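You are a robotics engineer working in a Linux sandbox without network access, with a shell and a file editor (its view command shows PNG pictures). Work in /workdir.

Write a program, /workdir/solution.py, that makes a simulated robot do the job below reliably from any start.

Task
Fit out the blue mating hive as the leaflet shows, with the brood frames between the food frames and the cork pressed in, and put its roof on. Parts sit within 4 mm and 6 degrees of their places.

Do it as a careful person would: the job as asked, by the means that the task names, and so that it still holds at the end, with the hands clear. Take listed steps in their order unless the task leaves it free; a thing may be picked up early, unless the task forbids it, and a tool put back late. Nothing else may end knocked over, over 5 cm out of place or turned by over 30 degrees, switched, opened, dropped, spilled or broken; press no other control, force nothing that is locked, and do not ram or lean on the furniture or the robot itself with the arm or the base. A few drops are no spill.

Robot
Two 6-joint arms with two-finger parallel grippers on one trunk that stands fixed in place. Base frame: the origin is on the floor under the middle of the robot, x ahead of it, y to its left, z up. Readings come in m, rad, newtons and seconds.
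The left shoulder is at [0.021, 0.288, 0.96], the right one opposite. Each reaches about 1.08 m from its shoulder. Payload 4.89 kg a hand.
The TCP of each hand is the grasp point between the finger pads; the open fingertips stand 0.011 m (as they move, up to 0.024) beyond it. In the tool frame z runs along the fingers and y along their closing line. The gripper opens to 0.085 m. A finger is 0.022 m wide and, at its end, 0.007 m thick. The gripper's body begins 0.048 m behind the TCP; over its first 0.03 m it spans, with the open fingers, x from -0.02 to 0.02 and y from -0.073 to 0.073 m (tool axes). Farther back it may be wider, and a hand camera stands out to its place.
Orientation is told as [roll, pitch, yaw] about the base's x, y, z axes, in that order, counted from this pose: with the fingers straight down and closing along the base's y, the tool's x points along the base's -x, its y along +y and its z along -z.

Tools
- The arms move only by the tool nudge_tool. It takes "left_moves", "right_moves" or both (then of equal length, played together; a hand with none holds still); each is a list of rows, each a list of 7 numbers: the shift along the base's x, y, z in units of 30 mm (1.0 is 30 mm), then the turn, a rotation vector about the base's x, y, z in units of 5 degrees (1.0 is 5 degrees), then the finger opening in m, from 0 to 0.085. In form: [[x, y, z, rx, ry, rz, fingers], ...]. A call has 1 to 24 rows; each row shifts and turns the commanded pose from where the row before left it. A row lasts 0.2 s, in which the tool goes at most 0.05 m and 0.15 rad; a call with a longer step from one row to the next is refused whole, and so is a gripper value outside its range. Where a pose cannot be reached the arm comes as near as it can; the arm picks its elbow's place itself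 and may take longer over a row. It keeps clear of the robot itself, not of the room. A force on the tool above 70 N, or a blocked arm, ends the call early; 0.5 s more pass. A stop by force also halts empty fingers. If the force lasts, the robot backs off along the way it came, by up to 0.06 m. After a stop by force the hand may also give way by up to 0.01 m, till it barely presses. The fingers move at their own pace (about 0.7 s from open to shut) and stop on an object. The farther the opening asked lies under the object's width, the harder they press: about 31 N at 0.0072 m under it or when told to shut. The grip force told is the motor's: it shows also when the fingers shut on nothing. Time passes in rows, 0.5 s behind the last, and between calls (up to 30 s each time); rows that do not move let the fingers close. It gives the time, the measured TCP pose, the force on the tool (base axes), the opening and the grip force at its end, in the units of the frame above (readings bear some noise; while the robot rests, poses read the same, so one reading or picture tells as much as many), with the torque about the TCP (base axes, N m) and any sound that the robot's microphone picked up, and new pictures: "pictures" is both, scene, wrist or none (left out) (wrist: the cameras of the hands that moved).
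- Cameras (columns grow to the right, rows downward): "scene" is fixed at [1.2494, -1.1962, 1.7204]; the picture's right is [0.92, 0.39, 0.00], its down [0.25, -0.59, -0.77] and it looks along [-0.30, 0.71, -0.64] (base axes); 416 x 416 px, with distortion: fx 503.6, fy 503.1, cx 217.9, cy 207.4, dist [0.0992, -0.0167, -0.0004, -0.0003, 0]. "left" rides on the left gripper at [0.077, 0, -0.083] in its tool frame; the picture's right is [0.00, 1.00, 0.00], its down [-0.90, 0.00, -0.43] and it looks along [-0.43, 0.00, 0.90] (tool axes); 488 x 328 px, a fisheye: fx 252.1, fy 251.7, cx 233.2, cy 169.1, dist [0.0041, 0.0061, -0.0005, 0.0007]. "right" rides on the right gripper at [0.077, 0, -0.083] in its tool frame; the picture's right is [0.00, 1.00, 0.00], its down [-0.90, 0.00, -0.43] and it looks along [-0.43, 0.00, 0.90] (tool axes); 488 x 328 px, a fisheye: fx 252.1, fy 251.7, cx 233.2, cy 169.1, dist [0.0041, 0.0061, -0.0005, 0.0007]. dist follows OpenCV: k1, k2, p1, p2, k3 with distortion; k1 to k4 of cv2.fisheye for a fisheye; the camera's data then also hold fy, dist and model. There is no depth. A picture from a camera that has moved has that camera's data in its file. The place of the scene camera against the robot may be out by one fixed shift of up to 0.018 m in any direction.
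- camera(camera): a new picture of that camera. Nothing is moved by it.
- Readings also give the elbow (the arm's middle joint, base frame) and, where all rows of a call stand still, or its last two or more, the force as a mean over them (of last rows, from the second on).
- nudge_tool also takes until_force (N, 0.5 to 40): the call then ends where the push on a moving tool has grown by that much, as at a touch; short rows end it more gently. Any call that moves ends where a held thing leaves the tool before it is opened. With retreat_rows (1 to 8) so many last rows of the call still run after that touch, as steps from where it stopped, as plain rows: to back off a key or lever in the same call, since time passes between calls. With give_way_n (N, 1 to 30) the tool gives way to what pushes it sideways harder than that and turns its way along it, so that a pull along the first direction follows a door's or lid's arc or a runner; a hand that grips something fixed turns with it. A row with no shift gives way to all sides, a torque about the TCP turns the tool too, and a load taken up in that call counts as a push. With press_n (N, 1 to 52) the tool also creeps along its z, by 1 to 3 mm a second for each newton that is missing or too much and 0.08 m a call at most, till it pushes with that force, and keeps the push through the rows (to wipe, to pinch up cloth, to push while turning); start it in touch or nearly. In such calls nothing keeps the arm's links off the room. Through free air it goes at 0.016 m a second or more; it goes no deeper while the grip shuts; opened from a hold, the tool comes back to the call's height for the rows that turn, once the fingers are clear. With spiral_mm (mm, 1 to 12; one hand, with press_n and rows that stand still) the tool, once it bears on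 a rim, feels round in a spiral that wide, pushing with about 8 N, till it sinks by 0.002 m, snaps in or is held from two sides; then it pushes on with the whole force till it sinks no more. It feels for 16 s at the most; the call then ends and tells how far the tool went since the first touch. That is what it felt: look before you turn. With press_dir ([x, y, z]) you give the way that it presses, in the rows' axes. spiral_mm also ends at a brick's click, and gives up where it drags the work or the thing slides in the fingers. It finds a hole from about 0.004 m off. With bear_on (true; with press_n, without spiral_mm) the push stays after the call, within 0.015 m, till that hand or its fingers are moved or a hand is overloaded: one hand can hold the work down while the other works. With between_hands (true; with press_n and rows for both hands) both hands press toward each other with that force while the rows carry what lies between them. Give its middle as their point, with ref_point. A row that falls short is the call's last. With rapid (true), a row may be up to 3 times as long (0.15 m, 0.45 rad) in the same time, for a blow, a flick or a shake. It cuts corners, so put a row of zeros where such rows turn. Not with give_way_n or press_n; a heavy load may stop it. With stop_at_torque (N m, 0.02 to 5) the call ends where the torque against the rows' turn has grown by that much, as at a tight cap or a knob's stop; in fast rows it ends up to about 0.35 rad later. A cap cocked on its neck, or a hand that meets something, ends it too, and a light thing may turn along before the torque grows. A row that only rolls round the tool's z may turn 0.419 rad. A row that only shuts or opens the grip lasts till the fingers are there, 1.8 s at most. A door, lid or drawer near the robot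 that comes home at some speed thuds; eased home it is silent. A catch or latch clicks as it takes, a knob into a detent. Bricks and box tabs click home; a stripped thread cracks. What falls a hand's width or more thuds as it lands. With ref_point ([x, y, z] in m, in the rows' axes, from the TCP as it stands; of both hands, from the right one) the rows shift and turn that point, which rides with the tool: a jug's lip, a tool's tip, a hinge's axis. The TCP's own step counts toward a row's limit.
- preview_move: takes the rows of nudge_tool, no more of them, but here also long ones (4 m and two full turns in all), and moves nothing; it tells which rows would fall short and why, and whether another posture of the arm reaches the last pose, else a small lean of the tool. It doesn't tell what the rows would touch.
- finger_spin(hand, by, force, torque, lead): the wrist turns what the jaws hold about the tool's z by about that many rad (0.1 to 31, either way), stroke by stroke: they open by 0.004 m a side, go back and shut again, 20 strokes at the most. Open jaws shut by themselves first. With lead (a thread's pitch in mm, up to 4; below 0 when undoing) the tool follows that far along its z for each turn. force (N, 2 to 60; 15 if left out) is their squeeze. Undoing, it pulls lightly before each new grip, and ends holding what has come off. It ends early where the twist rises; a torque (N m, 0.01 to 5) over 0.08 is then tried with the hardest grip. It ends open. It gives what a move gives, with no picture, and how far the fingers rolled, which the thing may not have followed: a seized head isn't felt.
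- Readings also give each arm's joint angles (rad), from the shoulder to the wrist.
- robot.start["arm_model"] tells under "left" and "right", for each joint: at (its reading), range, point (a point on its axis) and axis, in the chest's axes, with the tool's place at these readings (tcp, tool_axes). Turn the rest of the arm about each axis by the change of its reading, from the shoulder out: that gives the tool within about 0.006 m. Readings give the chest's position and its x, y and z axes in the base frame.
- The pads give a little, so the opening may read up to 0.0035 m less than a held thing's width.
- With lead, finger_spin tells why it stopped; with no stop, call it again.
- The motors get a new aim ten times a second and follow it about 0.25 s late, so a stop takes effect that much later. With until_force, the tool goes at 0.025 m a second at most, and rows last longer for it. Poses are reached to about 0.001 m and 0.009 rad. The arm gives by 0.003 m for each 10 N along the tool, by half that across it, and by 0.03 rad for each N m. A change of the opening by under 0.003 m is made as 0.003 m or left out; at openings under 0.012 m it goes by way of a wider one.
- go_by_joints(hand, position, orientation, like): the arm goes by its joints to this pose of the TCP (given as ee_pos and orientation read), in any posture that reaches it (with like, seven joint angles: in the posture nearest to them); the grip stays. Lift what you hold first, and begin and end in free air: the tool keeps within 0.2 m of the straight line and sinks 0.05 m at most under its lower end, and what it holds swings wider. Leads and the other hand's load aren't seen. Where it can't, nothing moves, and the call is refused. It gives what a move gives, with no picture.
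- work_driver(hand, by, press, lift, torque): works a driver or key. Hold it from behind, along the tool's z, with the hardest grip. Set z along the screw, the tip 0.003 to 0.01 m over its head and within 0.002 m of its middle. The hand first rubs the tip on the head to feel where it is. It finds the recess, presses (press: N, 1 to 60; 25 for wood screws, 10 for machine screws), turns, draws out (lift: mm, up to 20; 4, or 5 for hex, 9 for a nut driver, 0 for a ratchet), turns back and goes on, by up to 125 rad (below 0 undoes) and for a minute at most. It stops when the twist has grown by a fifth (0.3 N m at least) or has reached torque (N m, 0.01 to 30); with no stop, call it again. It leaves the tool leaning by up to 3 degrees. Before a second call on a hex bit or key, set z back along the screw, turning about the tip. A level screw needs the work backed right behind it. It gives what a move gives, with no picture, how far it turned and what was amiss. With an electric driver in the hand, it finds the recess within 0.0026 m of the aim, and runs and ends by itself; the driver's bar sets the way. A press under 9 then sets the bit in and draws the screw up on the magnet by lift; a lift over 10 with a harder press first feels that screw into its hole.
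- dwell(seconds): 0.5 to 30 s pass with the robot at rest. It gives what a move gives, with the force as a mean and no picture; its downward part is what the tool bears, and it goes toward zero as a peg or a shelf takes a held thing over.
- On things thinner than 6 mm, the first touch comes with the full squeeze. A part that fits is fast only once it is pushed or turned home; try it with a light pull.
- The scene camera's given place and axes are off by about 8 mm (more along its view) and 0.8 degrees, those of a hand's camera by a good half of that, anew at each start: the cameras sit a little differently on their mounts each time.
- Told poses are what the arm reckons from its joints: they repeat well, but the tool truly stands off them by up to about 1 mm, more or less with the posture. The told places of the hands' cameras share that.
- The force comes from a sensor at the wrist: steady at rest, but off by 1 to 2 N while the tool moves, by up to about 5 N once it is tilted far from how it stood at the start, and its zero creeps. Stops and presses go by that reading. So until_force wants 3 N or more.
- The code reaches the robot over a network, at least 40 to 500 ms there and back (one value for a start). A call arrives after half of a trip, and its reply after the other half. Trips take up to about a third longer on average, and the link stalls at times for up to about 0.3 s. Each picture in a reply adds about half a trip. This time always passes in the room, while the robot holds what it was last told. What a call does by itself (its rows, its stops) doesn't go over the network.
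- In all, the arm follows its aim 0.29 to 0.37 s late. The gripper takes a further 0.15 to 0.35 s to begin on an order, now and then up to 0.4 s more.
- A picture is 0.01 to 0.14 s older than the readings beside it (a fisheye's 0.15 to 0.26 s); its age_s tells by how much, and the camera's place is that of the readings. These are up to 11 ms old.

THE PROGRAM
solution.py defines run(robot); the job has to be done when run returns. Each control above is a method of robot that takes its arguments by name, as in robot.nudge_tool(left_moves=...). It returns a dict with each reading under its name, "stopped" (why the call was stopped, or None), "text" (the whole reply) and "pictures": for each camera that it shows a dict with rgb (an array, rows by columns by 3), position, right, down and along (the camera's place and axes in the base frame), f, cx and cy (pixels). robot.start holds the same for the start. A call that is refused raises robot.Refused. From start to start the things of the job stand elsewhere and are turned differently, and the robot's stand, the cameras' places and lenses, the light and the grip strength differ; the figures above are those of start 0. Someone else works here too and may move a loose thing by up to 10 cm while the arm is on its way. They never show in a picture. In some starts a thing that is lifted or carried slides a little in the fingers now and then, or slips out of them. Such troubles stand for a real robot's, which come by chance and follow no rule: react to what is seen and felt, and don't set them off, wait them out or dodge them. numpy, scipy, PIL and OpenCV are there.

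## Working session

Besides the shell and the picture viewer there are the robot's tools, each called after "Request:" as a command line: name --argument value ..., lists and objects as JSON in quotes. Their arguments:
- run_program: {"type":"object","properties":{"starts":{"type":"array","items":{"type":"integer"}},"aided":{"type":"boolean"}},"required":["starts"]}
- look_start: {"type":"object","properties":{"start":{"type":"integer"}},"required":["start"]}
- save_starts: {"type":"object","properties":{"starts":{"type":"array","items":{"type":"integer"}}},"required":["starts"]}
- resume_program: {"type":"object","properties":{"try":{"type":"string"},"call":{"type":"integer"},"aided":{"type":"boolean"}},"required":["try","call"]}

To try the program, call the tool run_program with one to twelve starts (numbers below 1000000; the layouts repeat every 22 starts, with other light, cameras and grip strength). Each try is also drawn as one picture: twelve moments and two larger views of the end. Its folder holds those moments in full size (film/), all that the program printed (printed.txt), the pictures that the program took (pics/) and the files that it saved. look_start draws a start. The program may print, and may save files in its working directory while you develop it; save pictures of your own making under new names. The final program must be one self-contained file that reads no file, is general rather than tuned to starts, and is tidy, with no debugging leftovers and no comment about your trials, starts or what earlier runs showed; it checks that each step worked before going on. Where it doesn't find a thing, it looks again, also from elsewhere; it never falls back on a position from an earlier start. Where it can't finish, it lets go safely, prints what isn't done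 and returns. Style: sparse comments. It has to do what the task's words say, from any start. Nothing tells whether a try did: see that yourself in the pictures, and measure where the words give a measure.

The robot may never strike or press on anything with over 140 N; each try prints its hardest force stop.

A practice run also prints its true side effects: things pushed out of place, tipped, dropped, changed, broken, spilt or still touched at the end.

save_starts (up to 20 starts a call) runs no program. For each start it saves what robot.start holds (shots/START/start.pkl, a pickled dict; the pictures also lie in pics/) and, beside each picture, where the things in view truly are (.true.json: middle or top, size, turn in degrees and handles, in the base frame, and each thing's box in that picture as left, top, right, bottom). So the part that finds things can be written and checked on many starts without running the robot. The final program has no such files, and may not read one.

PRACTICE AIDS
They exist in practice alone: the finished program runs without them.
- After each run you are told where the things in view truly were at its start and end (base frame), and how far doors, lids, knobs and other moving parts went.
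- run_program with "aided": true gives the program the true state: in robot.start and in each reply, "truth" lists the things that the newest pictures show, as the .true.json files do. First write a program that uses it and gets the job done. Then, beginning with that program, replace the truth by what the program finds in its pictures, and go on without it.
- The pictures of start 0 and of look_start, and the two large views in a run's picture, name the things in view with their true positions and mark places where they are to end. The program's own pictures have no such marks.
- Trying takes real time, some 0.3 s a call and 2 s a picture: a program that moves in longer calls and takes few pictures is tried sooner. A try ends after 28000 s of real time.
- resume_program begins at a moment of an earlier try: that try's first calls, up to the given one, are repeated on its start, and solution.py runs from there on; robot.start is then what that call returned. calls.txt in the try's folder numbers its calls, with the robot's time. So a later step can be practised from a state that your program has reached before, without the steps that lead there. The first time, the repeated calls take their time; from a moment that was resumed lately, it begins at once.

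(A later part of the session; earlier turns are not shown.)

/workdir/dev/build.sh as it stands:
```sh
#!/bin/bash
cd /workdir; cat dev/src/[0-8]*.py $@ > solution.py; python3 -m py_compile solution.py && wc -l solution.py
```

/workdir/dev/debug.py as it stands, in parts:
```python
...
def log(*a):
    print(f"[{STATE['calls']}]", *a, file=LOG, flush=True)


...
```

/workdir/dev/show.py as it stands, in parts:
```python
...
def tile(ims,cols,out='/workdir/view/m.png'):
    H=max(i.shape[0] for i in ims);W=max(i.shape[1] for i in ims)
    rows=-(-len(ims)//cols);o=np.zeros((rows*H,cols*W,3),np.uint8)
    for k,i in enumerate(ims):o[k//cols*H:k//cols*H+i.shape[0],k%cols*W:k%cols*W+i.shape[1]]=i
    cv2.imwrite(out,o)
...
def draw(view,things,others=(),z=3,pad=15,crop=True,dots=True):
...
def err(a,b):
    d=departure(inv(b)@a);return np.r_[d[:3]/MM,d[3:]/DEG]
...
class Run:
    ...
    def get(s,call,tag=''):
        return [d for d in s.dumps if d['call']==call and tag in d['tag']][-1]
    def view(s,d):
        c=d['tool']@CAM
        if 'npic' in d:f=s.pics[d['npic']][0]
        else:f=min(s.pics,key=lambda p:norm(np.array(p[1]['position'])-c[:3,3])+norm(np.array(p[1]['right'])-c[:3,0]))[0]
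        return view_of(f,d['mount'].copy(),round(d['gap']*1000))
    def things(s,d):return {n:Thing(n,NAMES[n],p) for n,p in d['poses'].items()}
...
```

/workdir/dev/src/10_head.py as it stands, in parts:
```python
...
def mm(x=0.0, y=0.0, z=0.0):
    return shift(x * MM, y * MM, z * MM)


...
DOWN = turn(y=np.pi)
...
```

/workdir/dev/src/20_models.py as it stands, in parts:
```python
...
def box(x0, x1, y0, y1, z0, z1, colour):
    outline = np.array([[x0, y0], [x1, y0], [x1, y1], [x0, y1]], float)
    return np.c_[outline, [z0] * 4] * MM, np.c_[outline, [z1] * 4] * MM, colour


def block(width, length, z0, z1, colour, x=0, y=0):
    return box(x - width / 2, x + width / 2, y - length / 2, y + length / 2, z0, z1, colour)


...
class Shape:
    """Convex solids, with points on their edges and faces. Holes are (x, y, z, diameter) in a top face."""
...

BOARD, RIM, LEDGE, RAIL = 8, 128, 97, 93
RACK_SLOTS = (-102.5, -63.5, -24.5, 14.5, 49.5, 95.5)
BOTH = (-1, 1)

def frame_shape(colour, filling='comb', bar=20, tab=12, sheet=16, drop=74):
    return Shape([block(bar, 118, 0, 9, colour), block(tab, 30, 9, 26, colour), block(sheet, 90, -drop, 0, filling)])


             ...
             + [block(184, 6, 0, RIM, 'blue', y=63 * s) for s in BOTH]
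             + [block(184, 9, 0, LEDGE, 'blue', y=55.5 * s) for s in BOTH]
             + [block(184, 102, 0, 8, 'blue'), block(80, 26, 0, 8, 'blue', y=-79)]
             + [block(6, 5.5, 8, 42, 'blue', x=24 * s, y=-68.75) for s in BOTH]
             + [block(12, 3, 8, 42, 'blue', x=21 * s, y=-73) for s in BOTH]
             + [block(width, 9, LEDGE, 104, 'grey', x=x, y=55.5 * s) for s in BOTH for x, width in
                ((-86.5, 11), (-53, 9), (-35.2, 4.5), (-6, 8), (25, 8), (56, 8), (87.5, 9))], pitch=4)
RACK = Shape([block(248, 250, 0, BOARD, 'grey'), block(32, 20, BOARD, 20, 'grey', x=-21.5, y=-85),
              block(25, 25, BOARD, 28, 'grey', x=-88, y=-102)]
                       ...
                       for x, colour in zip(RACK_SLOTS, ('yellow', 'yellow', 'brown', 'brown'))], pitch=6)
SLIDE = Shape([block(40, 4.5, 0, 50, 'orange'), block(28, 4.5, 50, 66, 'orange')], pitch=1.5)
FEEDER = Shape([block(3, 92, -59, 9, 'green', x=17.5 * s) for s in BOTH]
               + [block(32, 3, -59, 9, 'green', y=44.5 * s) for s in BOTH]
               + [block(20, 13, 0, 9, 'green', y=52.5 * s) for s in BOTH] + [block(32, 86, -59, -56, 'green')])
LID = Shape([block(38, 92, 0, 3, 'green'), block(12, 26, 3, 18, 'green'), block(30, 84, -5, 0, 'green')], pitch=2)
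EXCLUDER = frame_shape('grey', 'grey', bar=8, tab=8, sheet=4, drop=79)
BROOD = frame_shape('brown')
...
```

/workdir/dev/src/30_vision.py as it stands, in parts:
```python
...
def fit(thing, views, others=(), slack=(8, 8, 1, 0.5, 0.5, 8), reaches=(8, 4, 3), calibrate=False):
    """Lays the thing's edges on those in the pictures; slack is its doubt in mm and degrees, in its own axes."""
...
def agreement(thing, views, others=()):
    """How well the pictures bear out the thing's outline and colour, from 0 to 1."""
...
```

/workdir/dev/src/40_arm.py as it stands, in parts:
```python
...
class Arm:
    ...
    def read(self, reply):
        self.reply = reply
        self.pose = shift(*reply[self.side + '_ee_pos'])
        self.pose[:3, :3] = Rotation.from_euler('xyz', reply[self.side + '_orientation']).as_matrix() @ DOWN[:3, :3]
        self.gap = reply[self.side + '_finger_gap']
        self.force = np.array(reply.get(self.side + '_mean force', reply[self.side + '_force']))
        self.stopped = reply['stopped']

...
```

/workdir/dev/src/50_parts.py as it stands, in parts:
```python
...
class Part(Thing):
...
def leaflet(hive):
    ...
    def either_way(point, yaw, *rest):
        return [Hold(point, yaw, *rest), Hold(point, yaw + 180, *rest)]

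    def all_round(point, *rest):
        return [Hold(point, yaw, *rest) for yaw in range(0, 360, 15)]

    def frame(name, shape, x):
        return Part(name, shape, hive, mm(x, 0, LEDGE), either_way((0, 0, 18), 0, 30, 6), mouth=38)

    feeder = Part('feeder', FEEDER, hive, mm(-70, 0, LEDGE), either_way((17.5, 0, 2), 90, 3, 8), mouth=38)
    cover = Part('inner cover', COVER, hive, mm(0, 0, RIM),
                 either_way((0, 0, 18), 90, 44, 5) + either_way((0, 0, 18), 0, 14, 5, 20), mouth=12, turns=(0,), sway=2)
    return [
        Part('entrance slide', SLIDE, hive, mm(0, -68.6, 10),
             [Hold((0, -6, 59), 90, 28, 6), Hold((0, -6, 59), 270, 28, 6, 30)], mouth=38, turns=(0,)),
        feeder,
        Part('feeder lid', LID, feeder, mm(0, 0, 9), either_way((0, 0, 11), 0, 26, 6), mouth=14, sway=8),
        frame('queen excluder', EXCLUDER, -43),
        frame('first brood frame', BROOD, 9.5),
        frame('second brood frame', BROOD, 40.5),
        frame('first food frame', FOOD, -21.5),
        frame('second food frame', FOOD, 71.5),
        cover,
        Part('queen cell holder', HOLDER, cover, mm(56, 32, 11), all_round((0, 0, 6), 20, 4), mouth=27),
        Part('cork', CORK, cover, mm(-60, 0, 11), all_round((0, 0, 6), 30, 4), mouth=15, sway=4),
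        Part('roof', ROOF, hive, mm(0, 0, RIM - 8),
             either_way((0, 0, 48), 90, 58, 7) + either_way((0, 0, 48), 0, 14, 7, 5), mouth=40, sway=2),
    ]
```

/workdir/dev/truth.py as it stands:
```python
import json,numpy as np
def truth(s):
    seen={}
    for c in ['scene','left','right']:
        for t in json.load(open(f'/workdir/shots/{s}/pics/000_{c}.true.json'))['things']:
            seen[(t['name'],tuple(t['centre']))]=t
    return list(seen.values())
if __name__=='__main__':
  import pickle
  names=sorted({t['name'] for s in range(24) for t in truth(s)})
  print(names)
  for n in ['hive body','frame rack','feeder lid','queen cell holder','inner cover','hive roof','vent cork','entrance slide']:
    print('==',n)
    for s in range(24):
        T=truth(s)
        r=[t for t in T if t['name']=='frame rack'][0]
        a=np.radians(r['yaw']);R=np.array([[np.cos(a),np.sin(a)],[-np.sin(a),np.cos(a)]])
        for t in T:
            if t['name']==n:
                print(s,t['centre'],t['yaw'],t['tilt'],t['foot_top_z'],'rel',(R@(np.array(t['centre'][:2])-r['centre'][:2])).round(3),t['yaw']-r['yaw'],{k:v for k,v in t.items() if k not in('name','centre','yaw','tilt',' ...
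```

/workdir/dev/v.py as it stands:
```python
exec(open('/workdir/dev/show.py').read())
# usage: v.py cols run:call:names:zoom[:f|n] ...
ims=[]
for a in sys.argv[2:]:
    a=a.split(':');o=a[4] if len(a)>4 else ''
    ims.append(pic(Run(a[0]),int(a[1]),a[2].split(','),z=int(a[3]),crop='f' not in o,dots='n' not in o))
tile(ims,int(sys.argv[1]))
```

View /workdir/start0/pics/000_scene.png

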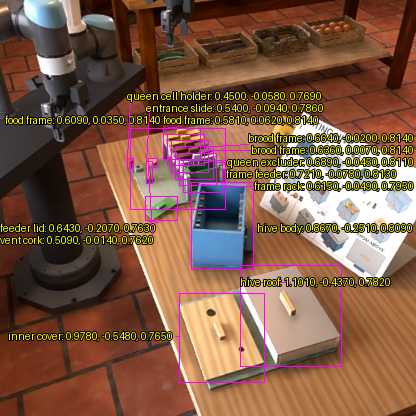

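```bash
cd /workdir; python3 - <<'E'
import re
p='dev/src/20_models.py';s=open(p).read()
s=s.replace("BOARD, RIM, LEDGE, RAIL = 8, 128, 97, 93","BOARD, RIM, LEDGE, RAIL = 8, 128, 98, 94")
s=s.replace("""bar=20, tab=12, sheet=16, drop=74):
    return Shape([block(bar, 118, 0, 9, colour), block(tab, 30, 9, 26, colour), block(sheet, 90, -drop, 0, filling)])""",
"""bar=20, tab=12, sheet=(16.5, 92), drop=75):
    return Shape([block(bar, 118, 0, 8, colour), block(tab, 30, 8, 25, colour), block(*sheet, -drop, 0, filling)])""")
s=s.replace("block(184, 9, 0, LEDGE, 'blue', y=55.5 * s)","block(184, 10, 0, LEDGE, 'blue', y=55 * s)")
s=s.replace("[block(184, 102, 0, 8, 'blue'),","[block(184, 100, 0, 10, 'blue'),")
s=s.replace("""[block(width, 9, LEDGE, 104, 'grey', x=x, y=55.5 * s) for s in BOTH for x, width in
                ((-86.5, 11), (-53, 9), (-35.2, 4.5), (-6, 8), (25, 8), (56, 8), (87.5, 9))]""",
"""[box(x0, x1, 55 * s - 5, 55 * s + 5, LEDGE, 104.5, 'grey') for s in BOTH for x0, x1 in
                ((-92, -81), (-58, -49), (-37, -33), (-10, -2), (21, 29), (52, 60), (82.5, 92))]""")
s=s.replace("SLIDE = Shape([block(40, 4.5, 0, 50, 'orange'), block(28, 4.5, 50, 66, 'orange')]","SLIDE = Shape([block(40, 4.2, 0, 50, 'orange'), block(28, 4.2, 50, 66, 'orange')]")
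s=s.replace("""FEEDER = Shape([block(3, 92, -59, 9, 'green', x=17.5 * s) for s in BOTH]
               + [block(32, 3, -59, 9, 'green', y=44.5 * s) for s in BOTH]
               + [block(20, 13, 0, 9, 'green', y=52.5 * s) for s in BOTH] + [block(32, 86, -59, -56, 'green')])""",
"""FEEDER = Shape([block(3, 92, -60, 8, 'green', x=17.5 * s) for s in BOTH]
               + [block(32, 3, -60, 8, 'green', y=44.5 * s) for s in BOTH]
               + [block(20, 13, 0, 8, 'green', y=52.5 * s) for s in BOTH] + [block(32, 86, -60, -57, 'green')])""")
s=s.replace("bar=8, tab=8, sheet=4, drop=79","bar=8, tab=8, sheet=(4, 91), drop=80")
s=s.replace("block(32, 20, BOARD, 20, 'grey', x=-21.5, y=-85)","block(30, 20, BOARD, 20, 'grey', x=-21.5, y=-85)")
open(p,'w').write(s)
p='dev/src/50_parts.py';s=open(p).read()
s=s.replace("either_way((0, 0, 18), 0, 30, 6), mouth=38","either_way((0, 0, 17), 0, 30, 6), mouth=37")
s=s.replace("mm(-70, 0, LEDGE), either_way((17.5, 0, 2), 90, 3, 8), mouth=38","mm(-69.5, 0, LEDGE), either_way((17.5, 0, 1), 90, 3, 8), mouth=37")
s=s.replace("feeder, mm(0, 0, 9)","feeder, mm(0, 0, 8)")
s=s.replace("BROOD, 40.5","BROOD, 40.4").replace("FOOD, 71.5","FOOD, 71.3").replace("FOOD, -21.5","FOOD, -21.4")
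open(p,'w').write(s)
E
dev/build.sh dev/debug.py
```

```text
1148 solution.py
```

Request:
run_program --starts '[14,15,0,10]' --aided true

```text
start 14: the program ran to its end; ended at 352 s after 142 calls; force stops 0; side effects: hv honey0 is still touched; picture: runs/014_start14/film.png
truly, at the start (base frame, m): hive body middle [0.838, -0.313, 0.809], turned 67.0 degrees; frame feeder middle [0.721, -0.148, 0.813], turned -45.0 degrees; queen excluder middle [0.689, -0.116, 0.811], turned -45.0 degrees; food frame middle [0.581, -0.008, 0.814], turned -45.0 degrees; brood frame middle [0.636, -0.064, 0.814], turned -45.0 degrees; brood frame middle [0.664, -0.091, 0.814], turned -45.0 degrees; food frame middle [0.609, -0.036, 0.814], turned -45.0 degrees; feeder lid middle [0.631, -0.247, 0.764], turned 168.0 degrees; entrance slide middle [0.54, -0.165, 0.786], turned -45.0 degrees; inner cover middle [0.989, -0.639, 0.765], turned -45.0 degrees; queen cell holder middle [0.433, -0.103, 0.753], turned 36.0 degrees; hive roof middle [1.107, -0.522, 0.782], turned -45.0 degrees; vent cork middle [0.509, -0.085, 0.762], turned -45.0 degrees; frame rack middle [0.615, -0.12, 0.795], turned -45.0 degrees
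truly, at the end (base frame, m): hive body middle [0.835, -0.313, 0.809], turned 67.0 degrees; frame feeder middle [0.797, -0.372, 0.817], turned 67.0 degrees; queen excluder middle [0.807, -0.347, 0.815], turned 67.0 degrees; food frame middle [0.852, -0.243, 0.854], turned 67.0 degrees; brood frame middle [0.839, -0.27, 0.818], turned 67.0 degrees; brood frame middle [0.828, -0.299, 0.818], turned 67.0 degrees; food frame middle [0.814, -0.327, 0.818], turned 67.0 degrees; feeder lid middle [0.797, -0.372, 0.856], turned 67.0 degrees; entrance slide middle [0.887, -0.335, 0.788], turned 67.0 degrees; inner cover middle [0.989, -0.639, 0.765], turned -45.0 degrees; queen cell holder middle [0.433, -0.103, 0.753], turned 36.0 degrees; hive roof middle [1.107, -0.522, 0.782], turned -45.0 degrees; vent cork middle [0.509, -0.085, 0.762], turned -45.0 degrees; leaflet middle [1.103, -0.187, 0.878], turned -46.0 degrees; frame rack middle [0.615, -0.12, 0.795], turned -45.0 degrees; roof board middle [1.052, -0.577, 0.749], turned -45.0 degrees
EXC the hive is not in sight

start 15: the program ran to its end; ended at 264 s after 120 calls; force stops 0; side effects: hv honey1 is still touched; picture: runs/014_start15/film.png
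truly, at the start (base frame, m): hive body middle [0.817, -0.305, 0.809], turned -24.0 degrees; frame feeder middle [0.686, -0.184, 0.813], turned -45.0 degrees; queen excluder middle [0.653, -0.151, 0.811], turned -45.0 degrees; food frame middle [0.546, -0.044, 0.814], turned -45.0 degrees; brood frame middle [0.601, -0.099, 0.814], turned -45.0 degrees; brood frame middle [0.629, -0.126, 0.814], turned -45.0 degrees; food frame middle [0.573, -0.071, 0.814], turned -45.0 degrees; feeder lid middle [0.512, -0.29, 0.762], turned -39.0 degrees; entrance slide middle [0.504, -0.2, 0.786], turned -45.0 degrees; inner cover middle [0.889, -0.618, 0.765], turned -51.0 degrees; queen cell holder middle [0.422, -0.083, 0.761], turned -87.0 degrees; hive roof middle [1.018, -0.514, 0.782], turned -51.0 degrees; vent cork middle [0.474, -0.12, 0.762], turned -45.0 degrees; frame rack middle [0.58, -0.155, 0.795], turned -45.0 degrees
truly, at the end (base frame, m): hive body middle [0.817, -0.305, 0.809], turned -24.0 degrees; frame feeder middle [0.759, -0.265, 0.817], turned -25.0 degrees; queen excluder middle [0.787, -0.276, 0.821], turned -30.0 degrees; food frame middle [0.546, -0.044, 0.814], turned -45.0 degrees; brood frame middle [0.832, -0.298, 0.818], turned -24.0 degrees; brood frame middle [0.86, -0.31, 0.818], turned -25.0 degrees; food frame middle [0.805, -0.285, 0.9], turned -24.0 degrees; feeder lid middle [0.759, -0.264, 0.86], turned 154.0 degrees; entrance slide middle [0.794, -0.356, 0.788], turned -24.0 degrees; inner cover middle [0.889, -0.618, 0.765], turned -51.0 degrees; queen cell holder middle [0.422, -0.083, 0.761], turned -87.0 degrees; hive roof middle [1.018, -0.514, 0.782], turned -51.0 degrees; vent cork middle [0.474, -0.12, 0.762], turned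 -45.0 degrees; leaflet middle [1.082, -0.167, 0.878], turned -50.0 degrees; frame rack middle [0.58, -0.155, 0.795], turned -45.0 degrees; roof board middle [0.958, -0.563, 0.749], turned -51.0 degrees
EXC the first food frame met something on its way in

start 0: the program ran to its end; ended at 403 s after 164 calls; force stops 0; side effects: hv cover is still touched; picture: runs/014_start0/film.png
truly, at the start (base frame, m): hive body middle [0.867, -0.251, 0.809], turned 109.0 degrees; frame feeder middle [0.721, -0.078, 0.813], turned -45.0 degrees; queen excluder middle [0.689, -0.045, 0.811], turned -45.0 degrees; food frame middle [0.581, 0.062, 0.814], turned -45.0 degrees; brood frame middle [0.636, 0.007, 0.814], turned -45.0 degrees; brood frame middle [0.664, -0.02, 0.814], turned -45.0 degrees; food frame middle [0.609, 0.035, 0.814], turned -45.0 degrees; feeder lid middle [0.643, -0.207, 0.763], turned -22.0 degrees; entrance slide middle [0.54, -0.094, 0.786], turned -45.0 degrees; inner cover middle [0.978, -0.548, 0.765], turned -48.0 degrees; queen cell holder middle [0.45, -0.058, 0.769], turned -98.0 degrees; hive roof middle [1.101, -0.437, 0.782], turned -48.0 degrees; vent cork middle [0.509, -0.014, 0.762], turned -45.0 degrees; frame rack middle [0.615, -0.049, 0.795], turned -45.0 degrees
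truly, at the end (base frame, m): hive body middle [0.866, -0.252, 0.809], turned 109.0 degrees; frame feeder middle [0.877, -0.323, 0.817], turned 109.0 degrees; queen excluder middle [0.869, -0.297, 0.815], turned 109.0 degrees; food frame middle [0.831, -0.189, 0.818], turned 109.0 degrees; brood frame middle [0.841, -0.218, 0.818], turned 109.0 degrees; brood frame middle [0.851, -0.246, 0.818], turned 109.0 degrees; food frame middle [0.861, -0.277, 0.818], turned 109.0 degrees; feeder lid middle [0.876, -0.324, 0.856], turned 109.0 degrees; entrance slide middle [0.919, -0.234, 0.788], turned 109.0 degrees; inner cover middle [0.787, -0.283, 0.912], turned 110.0 degrees; queen cell holder middle [0.45, -0.058, 0.769], turned -98.0 degrees; hive roof middle [1.101, -0.437, 0.782], turned -48.0 degrees; vent cork middle [0.509, -0.014, 0.762], turned -45.0 degrees; frame rack middle [0.615, -0.049, 0.795], turned -45.0 degrees; roof board middle [1.044, -0.489, 0.749], turned -48.0 degrees; leaflet middle [1.133, -0.074, 0.878], turned -27.0 degrees
EXC the hive is not in sight

start 10: the program ran to its end; ended at 347 s after 141 calls; force stops 0; side effects: hv honey0 is still touched; picture: runs/014_start10/film.png
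truly, at the start (base frame, m): hive body middle [0.883, -0.209, 0.809], turned 34.0 degrees; frame feeder middle [0.721, -0.078, 0.813], turned -45.0 degrees; queen excluder middle [0.689, -0.045, 0.811], turned -45.0 degrees; food frame middle [0.581, 0.062, 0.814], turned -45.0 degrees; brood frame middle [0.636, 0.007, 0.814], turned -45.0 degrees; brood frame middle [0.664, -0.02, 0.814], turned -45.0 degrees; food frame middle [0.609, 0.035, 0.814], turned -45.0 degrees; feeder lid middle [0.581, -0.14, 0.764], turned -41.0 degrees; entrance slide middle [0.54, -0.094, 0.786], turned -45.0 degrees; inner cover middle [0.94, -0.515, 0.765], turned 140.0 degrees; queen cell holder middle [0.458, -0.037, 0.769], turned -49.0 degrees; hive roof middle [1.089, -0.35, 0.78], turned 163.0 degrees; vent cork middle [0.526, -0.011, 0.762], turned 20.0 degrees; frame rack middle [0.615, -0.049, 0.795], turned -45.0 degrees
truly, at the end (base frame, m): hive body middle [0.881, -0.207, 0.809], turned 34.0 degrees; frame feeder middle [0.816, -0.235, 0.817], turned 33.0 degrees; queen excluder middle [0.838, -0.22, 0.815], turned 34.0 degrees; food frame middle [0.933, -0.157, 0.854], turned 34.0 degrees; brood frame middle [0.907, -0.172, 0.818], turned 34.0 degrees; brood frame middle [0.881, -0.19, 0.818], turned 34.0 degrees; food frame middle [0.856, -0.207, 0.818], turned 34.0 degrees; feeder lid middle [0.816, -0.236, 0.856], turned -147.0 degrees; entrance slide middle [0.911, -0.253, 0.788], turned 34.0 degrees; inner cover middle [0.94, -0.515, 0.765], turned 140.0 degrees; queen cell holder middle [0.458, -0.037, 0.769], turned -49.0 degrees; hive roof middle [1.089, -0.35, 0.78], turned 163.0 degrees; vent cork middle [0.526, -0.011, 0.762], turned 20.0 degrees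; leaflet middle [1.082, 0.002, 0.878], turned -48.0 degrees; frame rack middle [0.615, -0.049, 0.795], turned -45.0 degrees; roof board middle [1.065, -0.479, 0.749], turned -43.0 degrees
EXC the hive is not in sight
```

```bash
cd /workdir; cat > dev/lg.sh <<'E'
#!/bin/bash
# usage: lg.sh run from to [grep]
awk -F'[][]' -v a=$2 -v b=$3 '($2+0)>=a && ($2+0)<=b' /workdir/runs/$1/log.txt | grep -E "${4:-.}" | sed 's/ at \[[^]]*\]//; s/  */ /g; s/frame //' | cut -c1-170
E
chmod +x dev/lg.sh; dev/lg.sh 014_start15 40 120 'hold|hive|SEAT|lower|TROUB' | head -70; dev/lg.sh 014_start0 150 170
```

```text
[40] refit hive True score 0.58 yaw -24.3 tilt 0.1 | err [ 0.2 -2.1 -0.3] dyaw -0.3 truetilt 0
[40] SEATED feeder [0.4 0.2] [ 0. -0.3 0.2]
[49] hold score 0.42 gap 26.1 slip [-0.1 -1.8 1.1] [ 0.2 0.1 -0. ] yaw -24.4 tilt 0.4 | err [-1.7 -1.7 0.2] dyaw 0.6 truetilt 1
[49] refit hive True score 0.72 yaw -24.1 tilt 0.1 | err [-0.1 -1.9 -0.1] dyaw -0.1 truetilt 0
[52] hold score 0.71 gap 26.1 slip [ 1. -1.8 1.7] [-0.1 0.2 0.1] yaw -25.7 tilt 0.5 | err [-0.2 -2.4 0.7] dyaw 0.3 truetilt 1
[52] refit hive True score 0.77 yaw -24.3 tilt 0.1 | err [ 0.3 -1.9 -0.3] dyaw -0.3 truetilt 0
[54] lower stopped True part-seat [-0.4 -0. 5.3] force [ 0. 0.3 -0.1]
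[57] refit hive True score 0.82 yaw -24.1 tilt 0.1 | err [ 0. -2. -0.2] dyaw -0.1 truetilt 0
[57] NOT SEATED feeder lid [2.6 4.3] [-0.6 1.3 2.1]
[66] hold score 0.39 gap 29.9 slip [-0.9 -0.2 -0.6] [0.1 0.1 0.1] yaw -24.0 tilt 0.4 | err [0.1 0.4 0.3] dyaw -1.0 truetilt 1
[66] refit hive True score 0.75 yaw -24.3 tilt 0.1 | err [-0. -2.5 -0.1] dyaw -0.3 truetilt 0
[69] hold score 0.38 gap 29.9 slip [-0.8 -0.1 -1. ] [ 0.1 -1.1 0.3] yaw -24.3 tilt 1.5 | err [ 0.3 -0.2 0. ] dyaw -0.3 truetilt 1
[69] refit hive True score 0.69 yaw -24.3 tilt 0.1 | err [-0.2 -2.3 0.1] dyaw -0.3 truetilt 0
[72] lower stopped True part-seat [ 1.2 0.7 29. ] force [1. 1.7 0.1]
[75] refit hive True score 0.68 yaw -24.3 tilt 0.2 | err [ 0.2 -2.5 -0.2] dyaw -0.3 truetilt 0
[75] NOT SEATED queen excluder [5.2 5.3] [ 4.7 -0.5 2. ]
[83] hold score 0.39 gap 29.9 slip [-0.9 -1.4 0.5] [-0.2 0.5 -0.1] yaw -24.5 tilt 0.6 | err [-0.9 -1.5 -0.8] dyaw -0.5 truetilt 1
[83] refit hive True score 0.67 yaw -24.4 tilt 0.2 | err [-0.4 -2.2 -0.2] dyaw -0.4 truetilt 0
[86] hold score 0.12 gap 29.9 slip [-1.2 -1.3 -0. ] [-0.3 1.2 -0.3] yaw -24.3 tilt 0.7 | err [-1.1 -0.5 -0.5] dyaw -0.3 truetilt 0
[86] refit hive True score 0.65 yaw -24.2 tilt 0.2 | err [-0.3 -1.9 -0.1] dyaw -0.2 truetilt 0
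[89] lower stopped True part-seat [-0.1 -0.2 -0.5] force [-0.1 0.2 1.1]
[92] refit hive True score 0.73 yaw -24.3 tilt 0.2 | err [-0.2 -2.2 -0.3] dyaw -0.3 truetilt 0
[92] NOT SEATED first brood [0. 0.] [ 0. -0. -0.]
[100] hold score 0.46 gap 29.9 slip [ 1.8 -0.6 1.9] [ 0.3 -1.1 -0.2] yaw -24.5 tilt 1.4 | err [-0.7 -1.5 -0.9] dyaw 0.5 truetilt 2
[100] refit hive True score 0.41 yaw -24.6 tilt 0.2 | err [-0. -2. -0.6] dyaw -0.6 truetilt 0
[103] hold score 0.10 gap 29.9 slip [ 1.5 -0.7 1.5] [ 0.5 -1.3 -0.3] yaw -24.6 tilt 0.5 | err [-1. -1.3 -0.8] dyaw 0.4 truetilt 1
[103] refit hive True score 0.30 yaw -24.4 tilt 0.3 | err [-0.1 -1.8 -0.5] dyaw -0.4 truetilt 0
[107] lower stopped True part-seat [ 0.2 0.6 -0.8] force [0.1 0.6 0.4]
[110] refit hive True score 0.37 yaw -24.4 tilt 0.3 | err [ 0. -2. -0.2] dyaw -0.4 truetilt 0
[110] NOT SEATED second brood [0. 0.] [-0. 0. -0.]
[118] hold score 0.57 gap 29.9 slip [-2.4 -0.8 -1. ] [-0.2 -0.5 -0.2] yaw -24.6 tilt 0.7 | err [-0.7 -0.9 -0.4] dyaw -0.6 truetilt 1
[118] refit hive True score 0.78 yaw -24.3 tilt 0.3 | err [-0.3 -2.3 -0.3] dyaw -0.3 truetilt 0
[152] ! stopped in row 2 touch [-1.9 1.8 -1.6] [ 831.2 -191.1 882.8] []
[152] lower stopped True part-seat [0.5 0.1 5.4] force [-1.9 1.8 -1.6]
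[155] refit hive True score 0.27 yaw 109.1 tilt 0.4 | err [ 0.6 -3.3 0.2] dyaw 0.1 truetilt 0
[155] refit second food True score 0.45 yaw 109.1 tilt 0.4 | err [ 0. -2.5 0.4] dyaw 0.1 truetilt 0
[155] SEATED second food [0.7 0.3] [ 0.5 -0.4 0.3]
[156] refit inner cover True score 0.61 yaw -47.9 tilt 1.2 | err [ 1.1 -3.3 1.2] dyaw 0.1 truetilt 0
[156] plan inner cover w 44 grasp yaw 90 lean 5 tip [ 0. 0.4 13. ] seat yaw 0 0.2s
[157] refit inner cover True score 0.64 yaw -47.9 tilt 0.2 | err [ 1.1 -3.2 0.6] dyaw 0.1 truetilt 0
[157] refit inner cover True score 0.62 yaw -47.9 tilt 0.4 | err [ 1.1 -3.2 0.7] dyaw 0.1 truetilt 0
[162] fetched inner cover True gap 44.1
[164] hold score 0.31 gap 44.1 slip [-0.4 0.5 0. ] [1. 0.1 0.3] yaw 109.8 tilt 0.7 | err [ 0.2 -1.5 0.1] dyaw -0.2 truetilt 1
[164] refit hive False score 0.03 yaw 109.1 tilt 0.4 | err [ 0.6 -3.3 0.2] dyaw 0.1 truetilt 0
[164] locate hive False score 0.01 yaw 109.1 tilt 0.4 | err [ 0.6 -3.3 0.2] dyaw 0.1 truetilt 0
[164] Traceback (most recent call last):
[164] cpu 28.316611008
```

View /workdir/runs/014_start0/film.png

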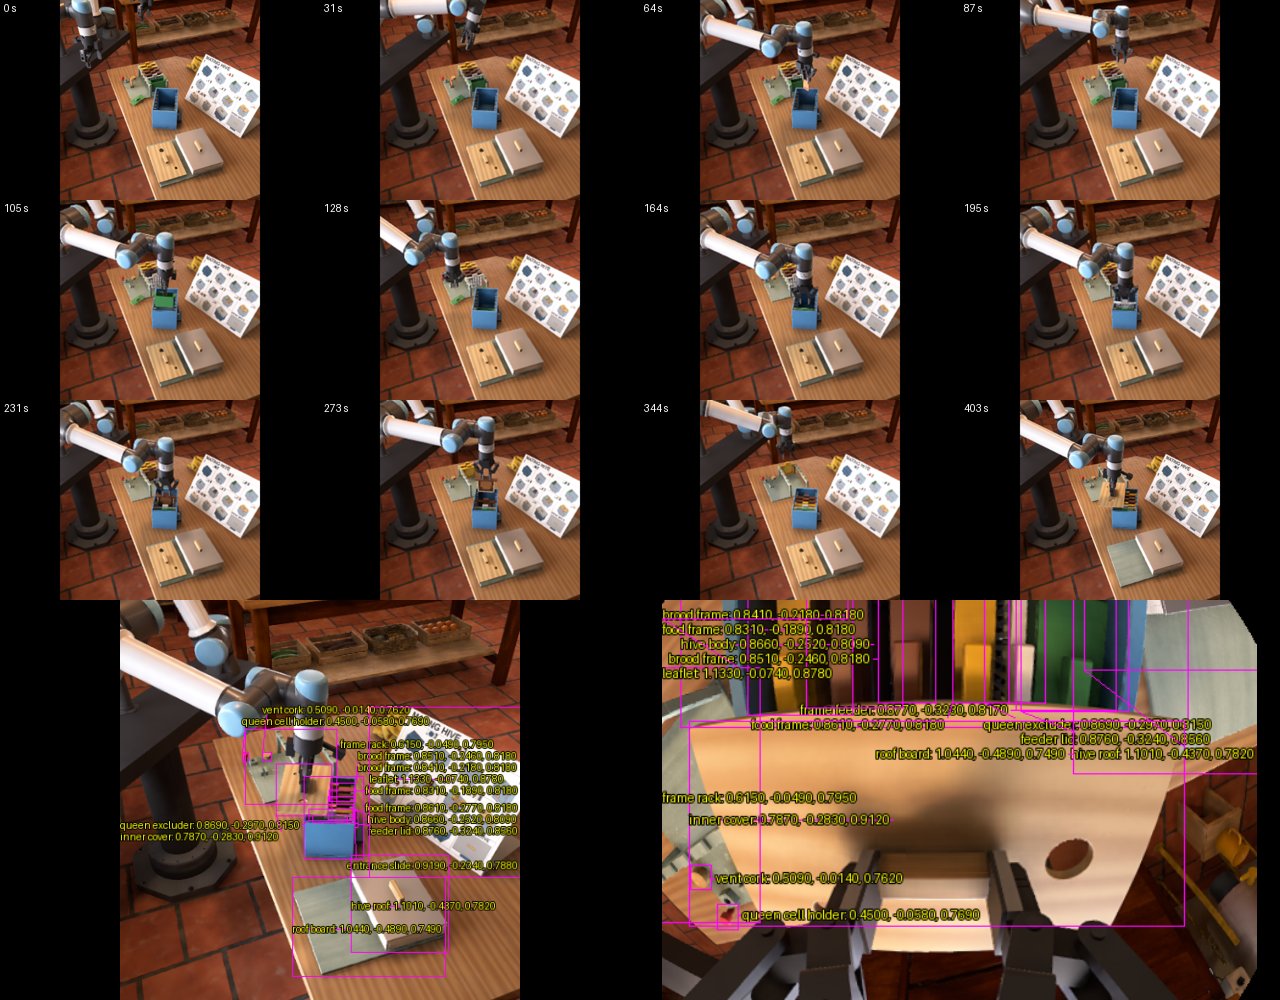

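```bash
cd /workdir; python3 dev/v.py 3 "014_start15:69:excluder,hive:1:f" "014_start15:86:first brood,hive:1:f" "014_start15:103:second brood,hive:1:f" "014_start15:52:lid,hive:1:f" "014_start15:57:lid:1:fn" "014_start15:92:first brood:1:fn" "014_start14:142:second food:1:fn" "014_start10:141:second food:1:fn" "014_start0:155:second food:1:fn"
```

```text
(no output)
```

View /workdir/view/m.png

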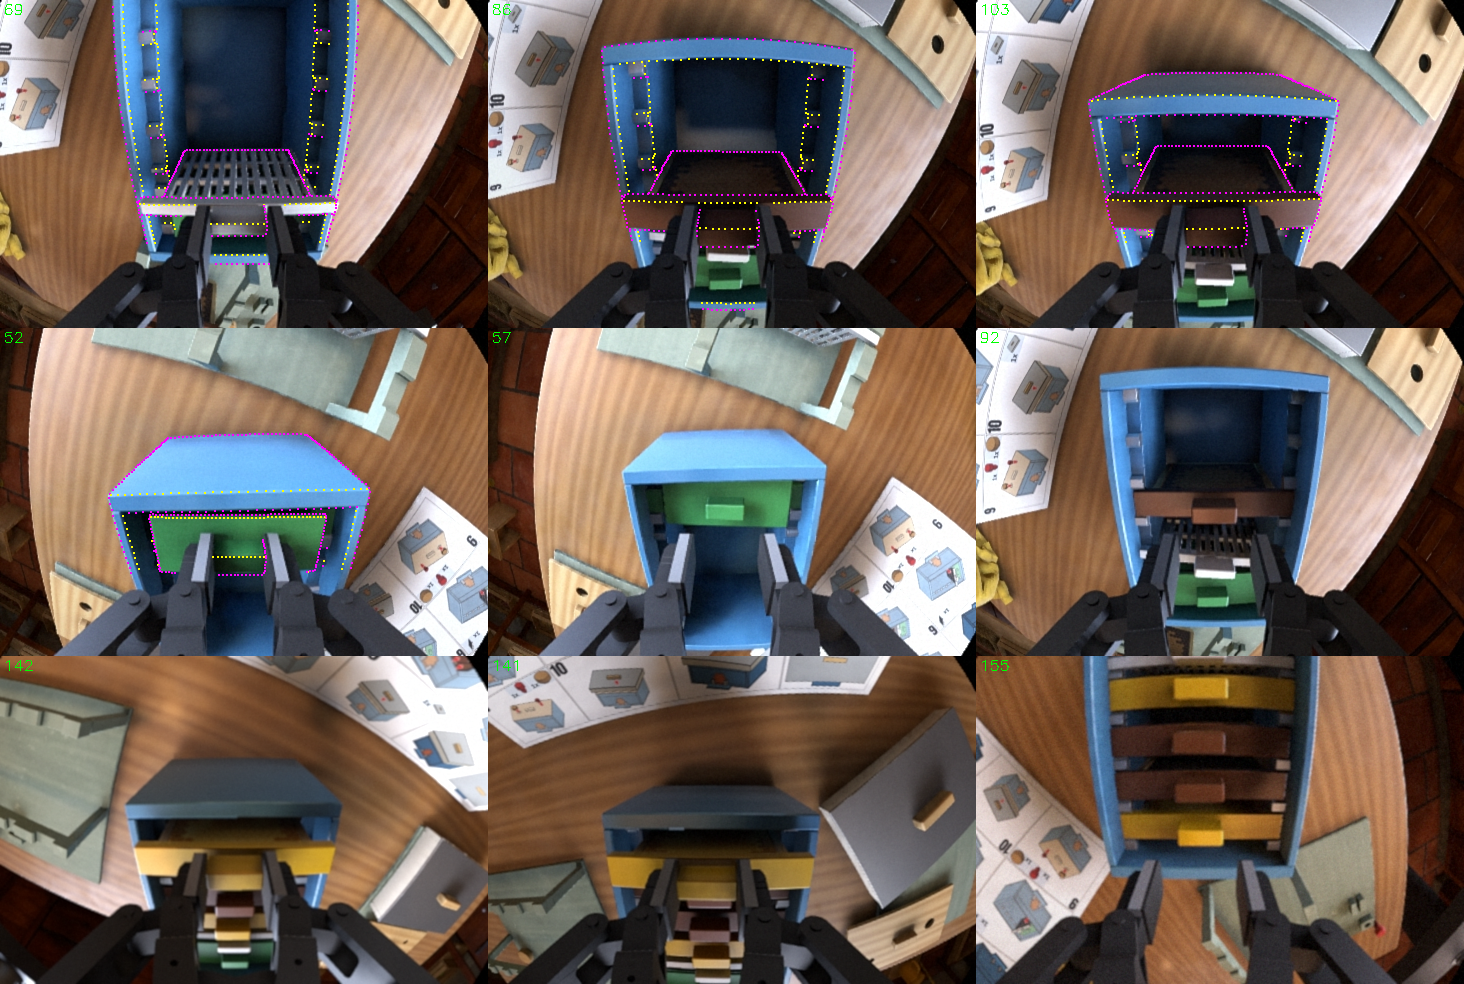

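```bash
cd /workdir; cat > dev/t8.py <<'E'
exec(open('/workdir/dev/show.py').read())
ims=[]
for pat,call,n in (('014_start15',69,'queen excluder'),('014_start15',86,'first brood frame')):
    r=Run(pat);d=r.get(call);T=r.things(d);v=r.view(d)
    im=draw(v,[T[n],T['hive'],v.hands[0]],list(T.values()),z=6,crop=False)
    ims.append(im[170*6:255*6,115*6:360*6])
    for sl in ((3,3,3,2,2,2),):
        f=fit(T[n],[v],[T['hive']],sl,(6,4,3,2));print(n,err(T[n].pose,f.pose),agreement(f,[v],[T['hive']]), err(d['tool']@DOWN,f.pose))
        f=fit(T['hive'],[v],[T[n]],(5,5,3,1,1,3),(6,4,3,2));print('hive',err(T['hive'].pose,f.pose))
tile(ims,1)
E
python3 dev/t8.py
```

```text
queen excluder [-2.15  0.62 -3.1   1.78 -0.41 -1.16] 0.43303754281106893 [ -0.81  -0.6   38.66   1.14  -2.67 178.55]
hive [-0.25 -0.52 -0.11 -0.32  0.15  0.04]
first brood frame [-0.14 -0.71 -0.27  1.74 -0.28 -0.7 ] 0.1221322015600891 [  0.13  -0.69  34.56  -2.38  -3.22 179.54]
hive [-0.01 -0.17 -0.03 -0.09  0.    0.02]
```

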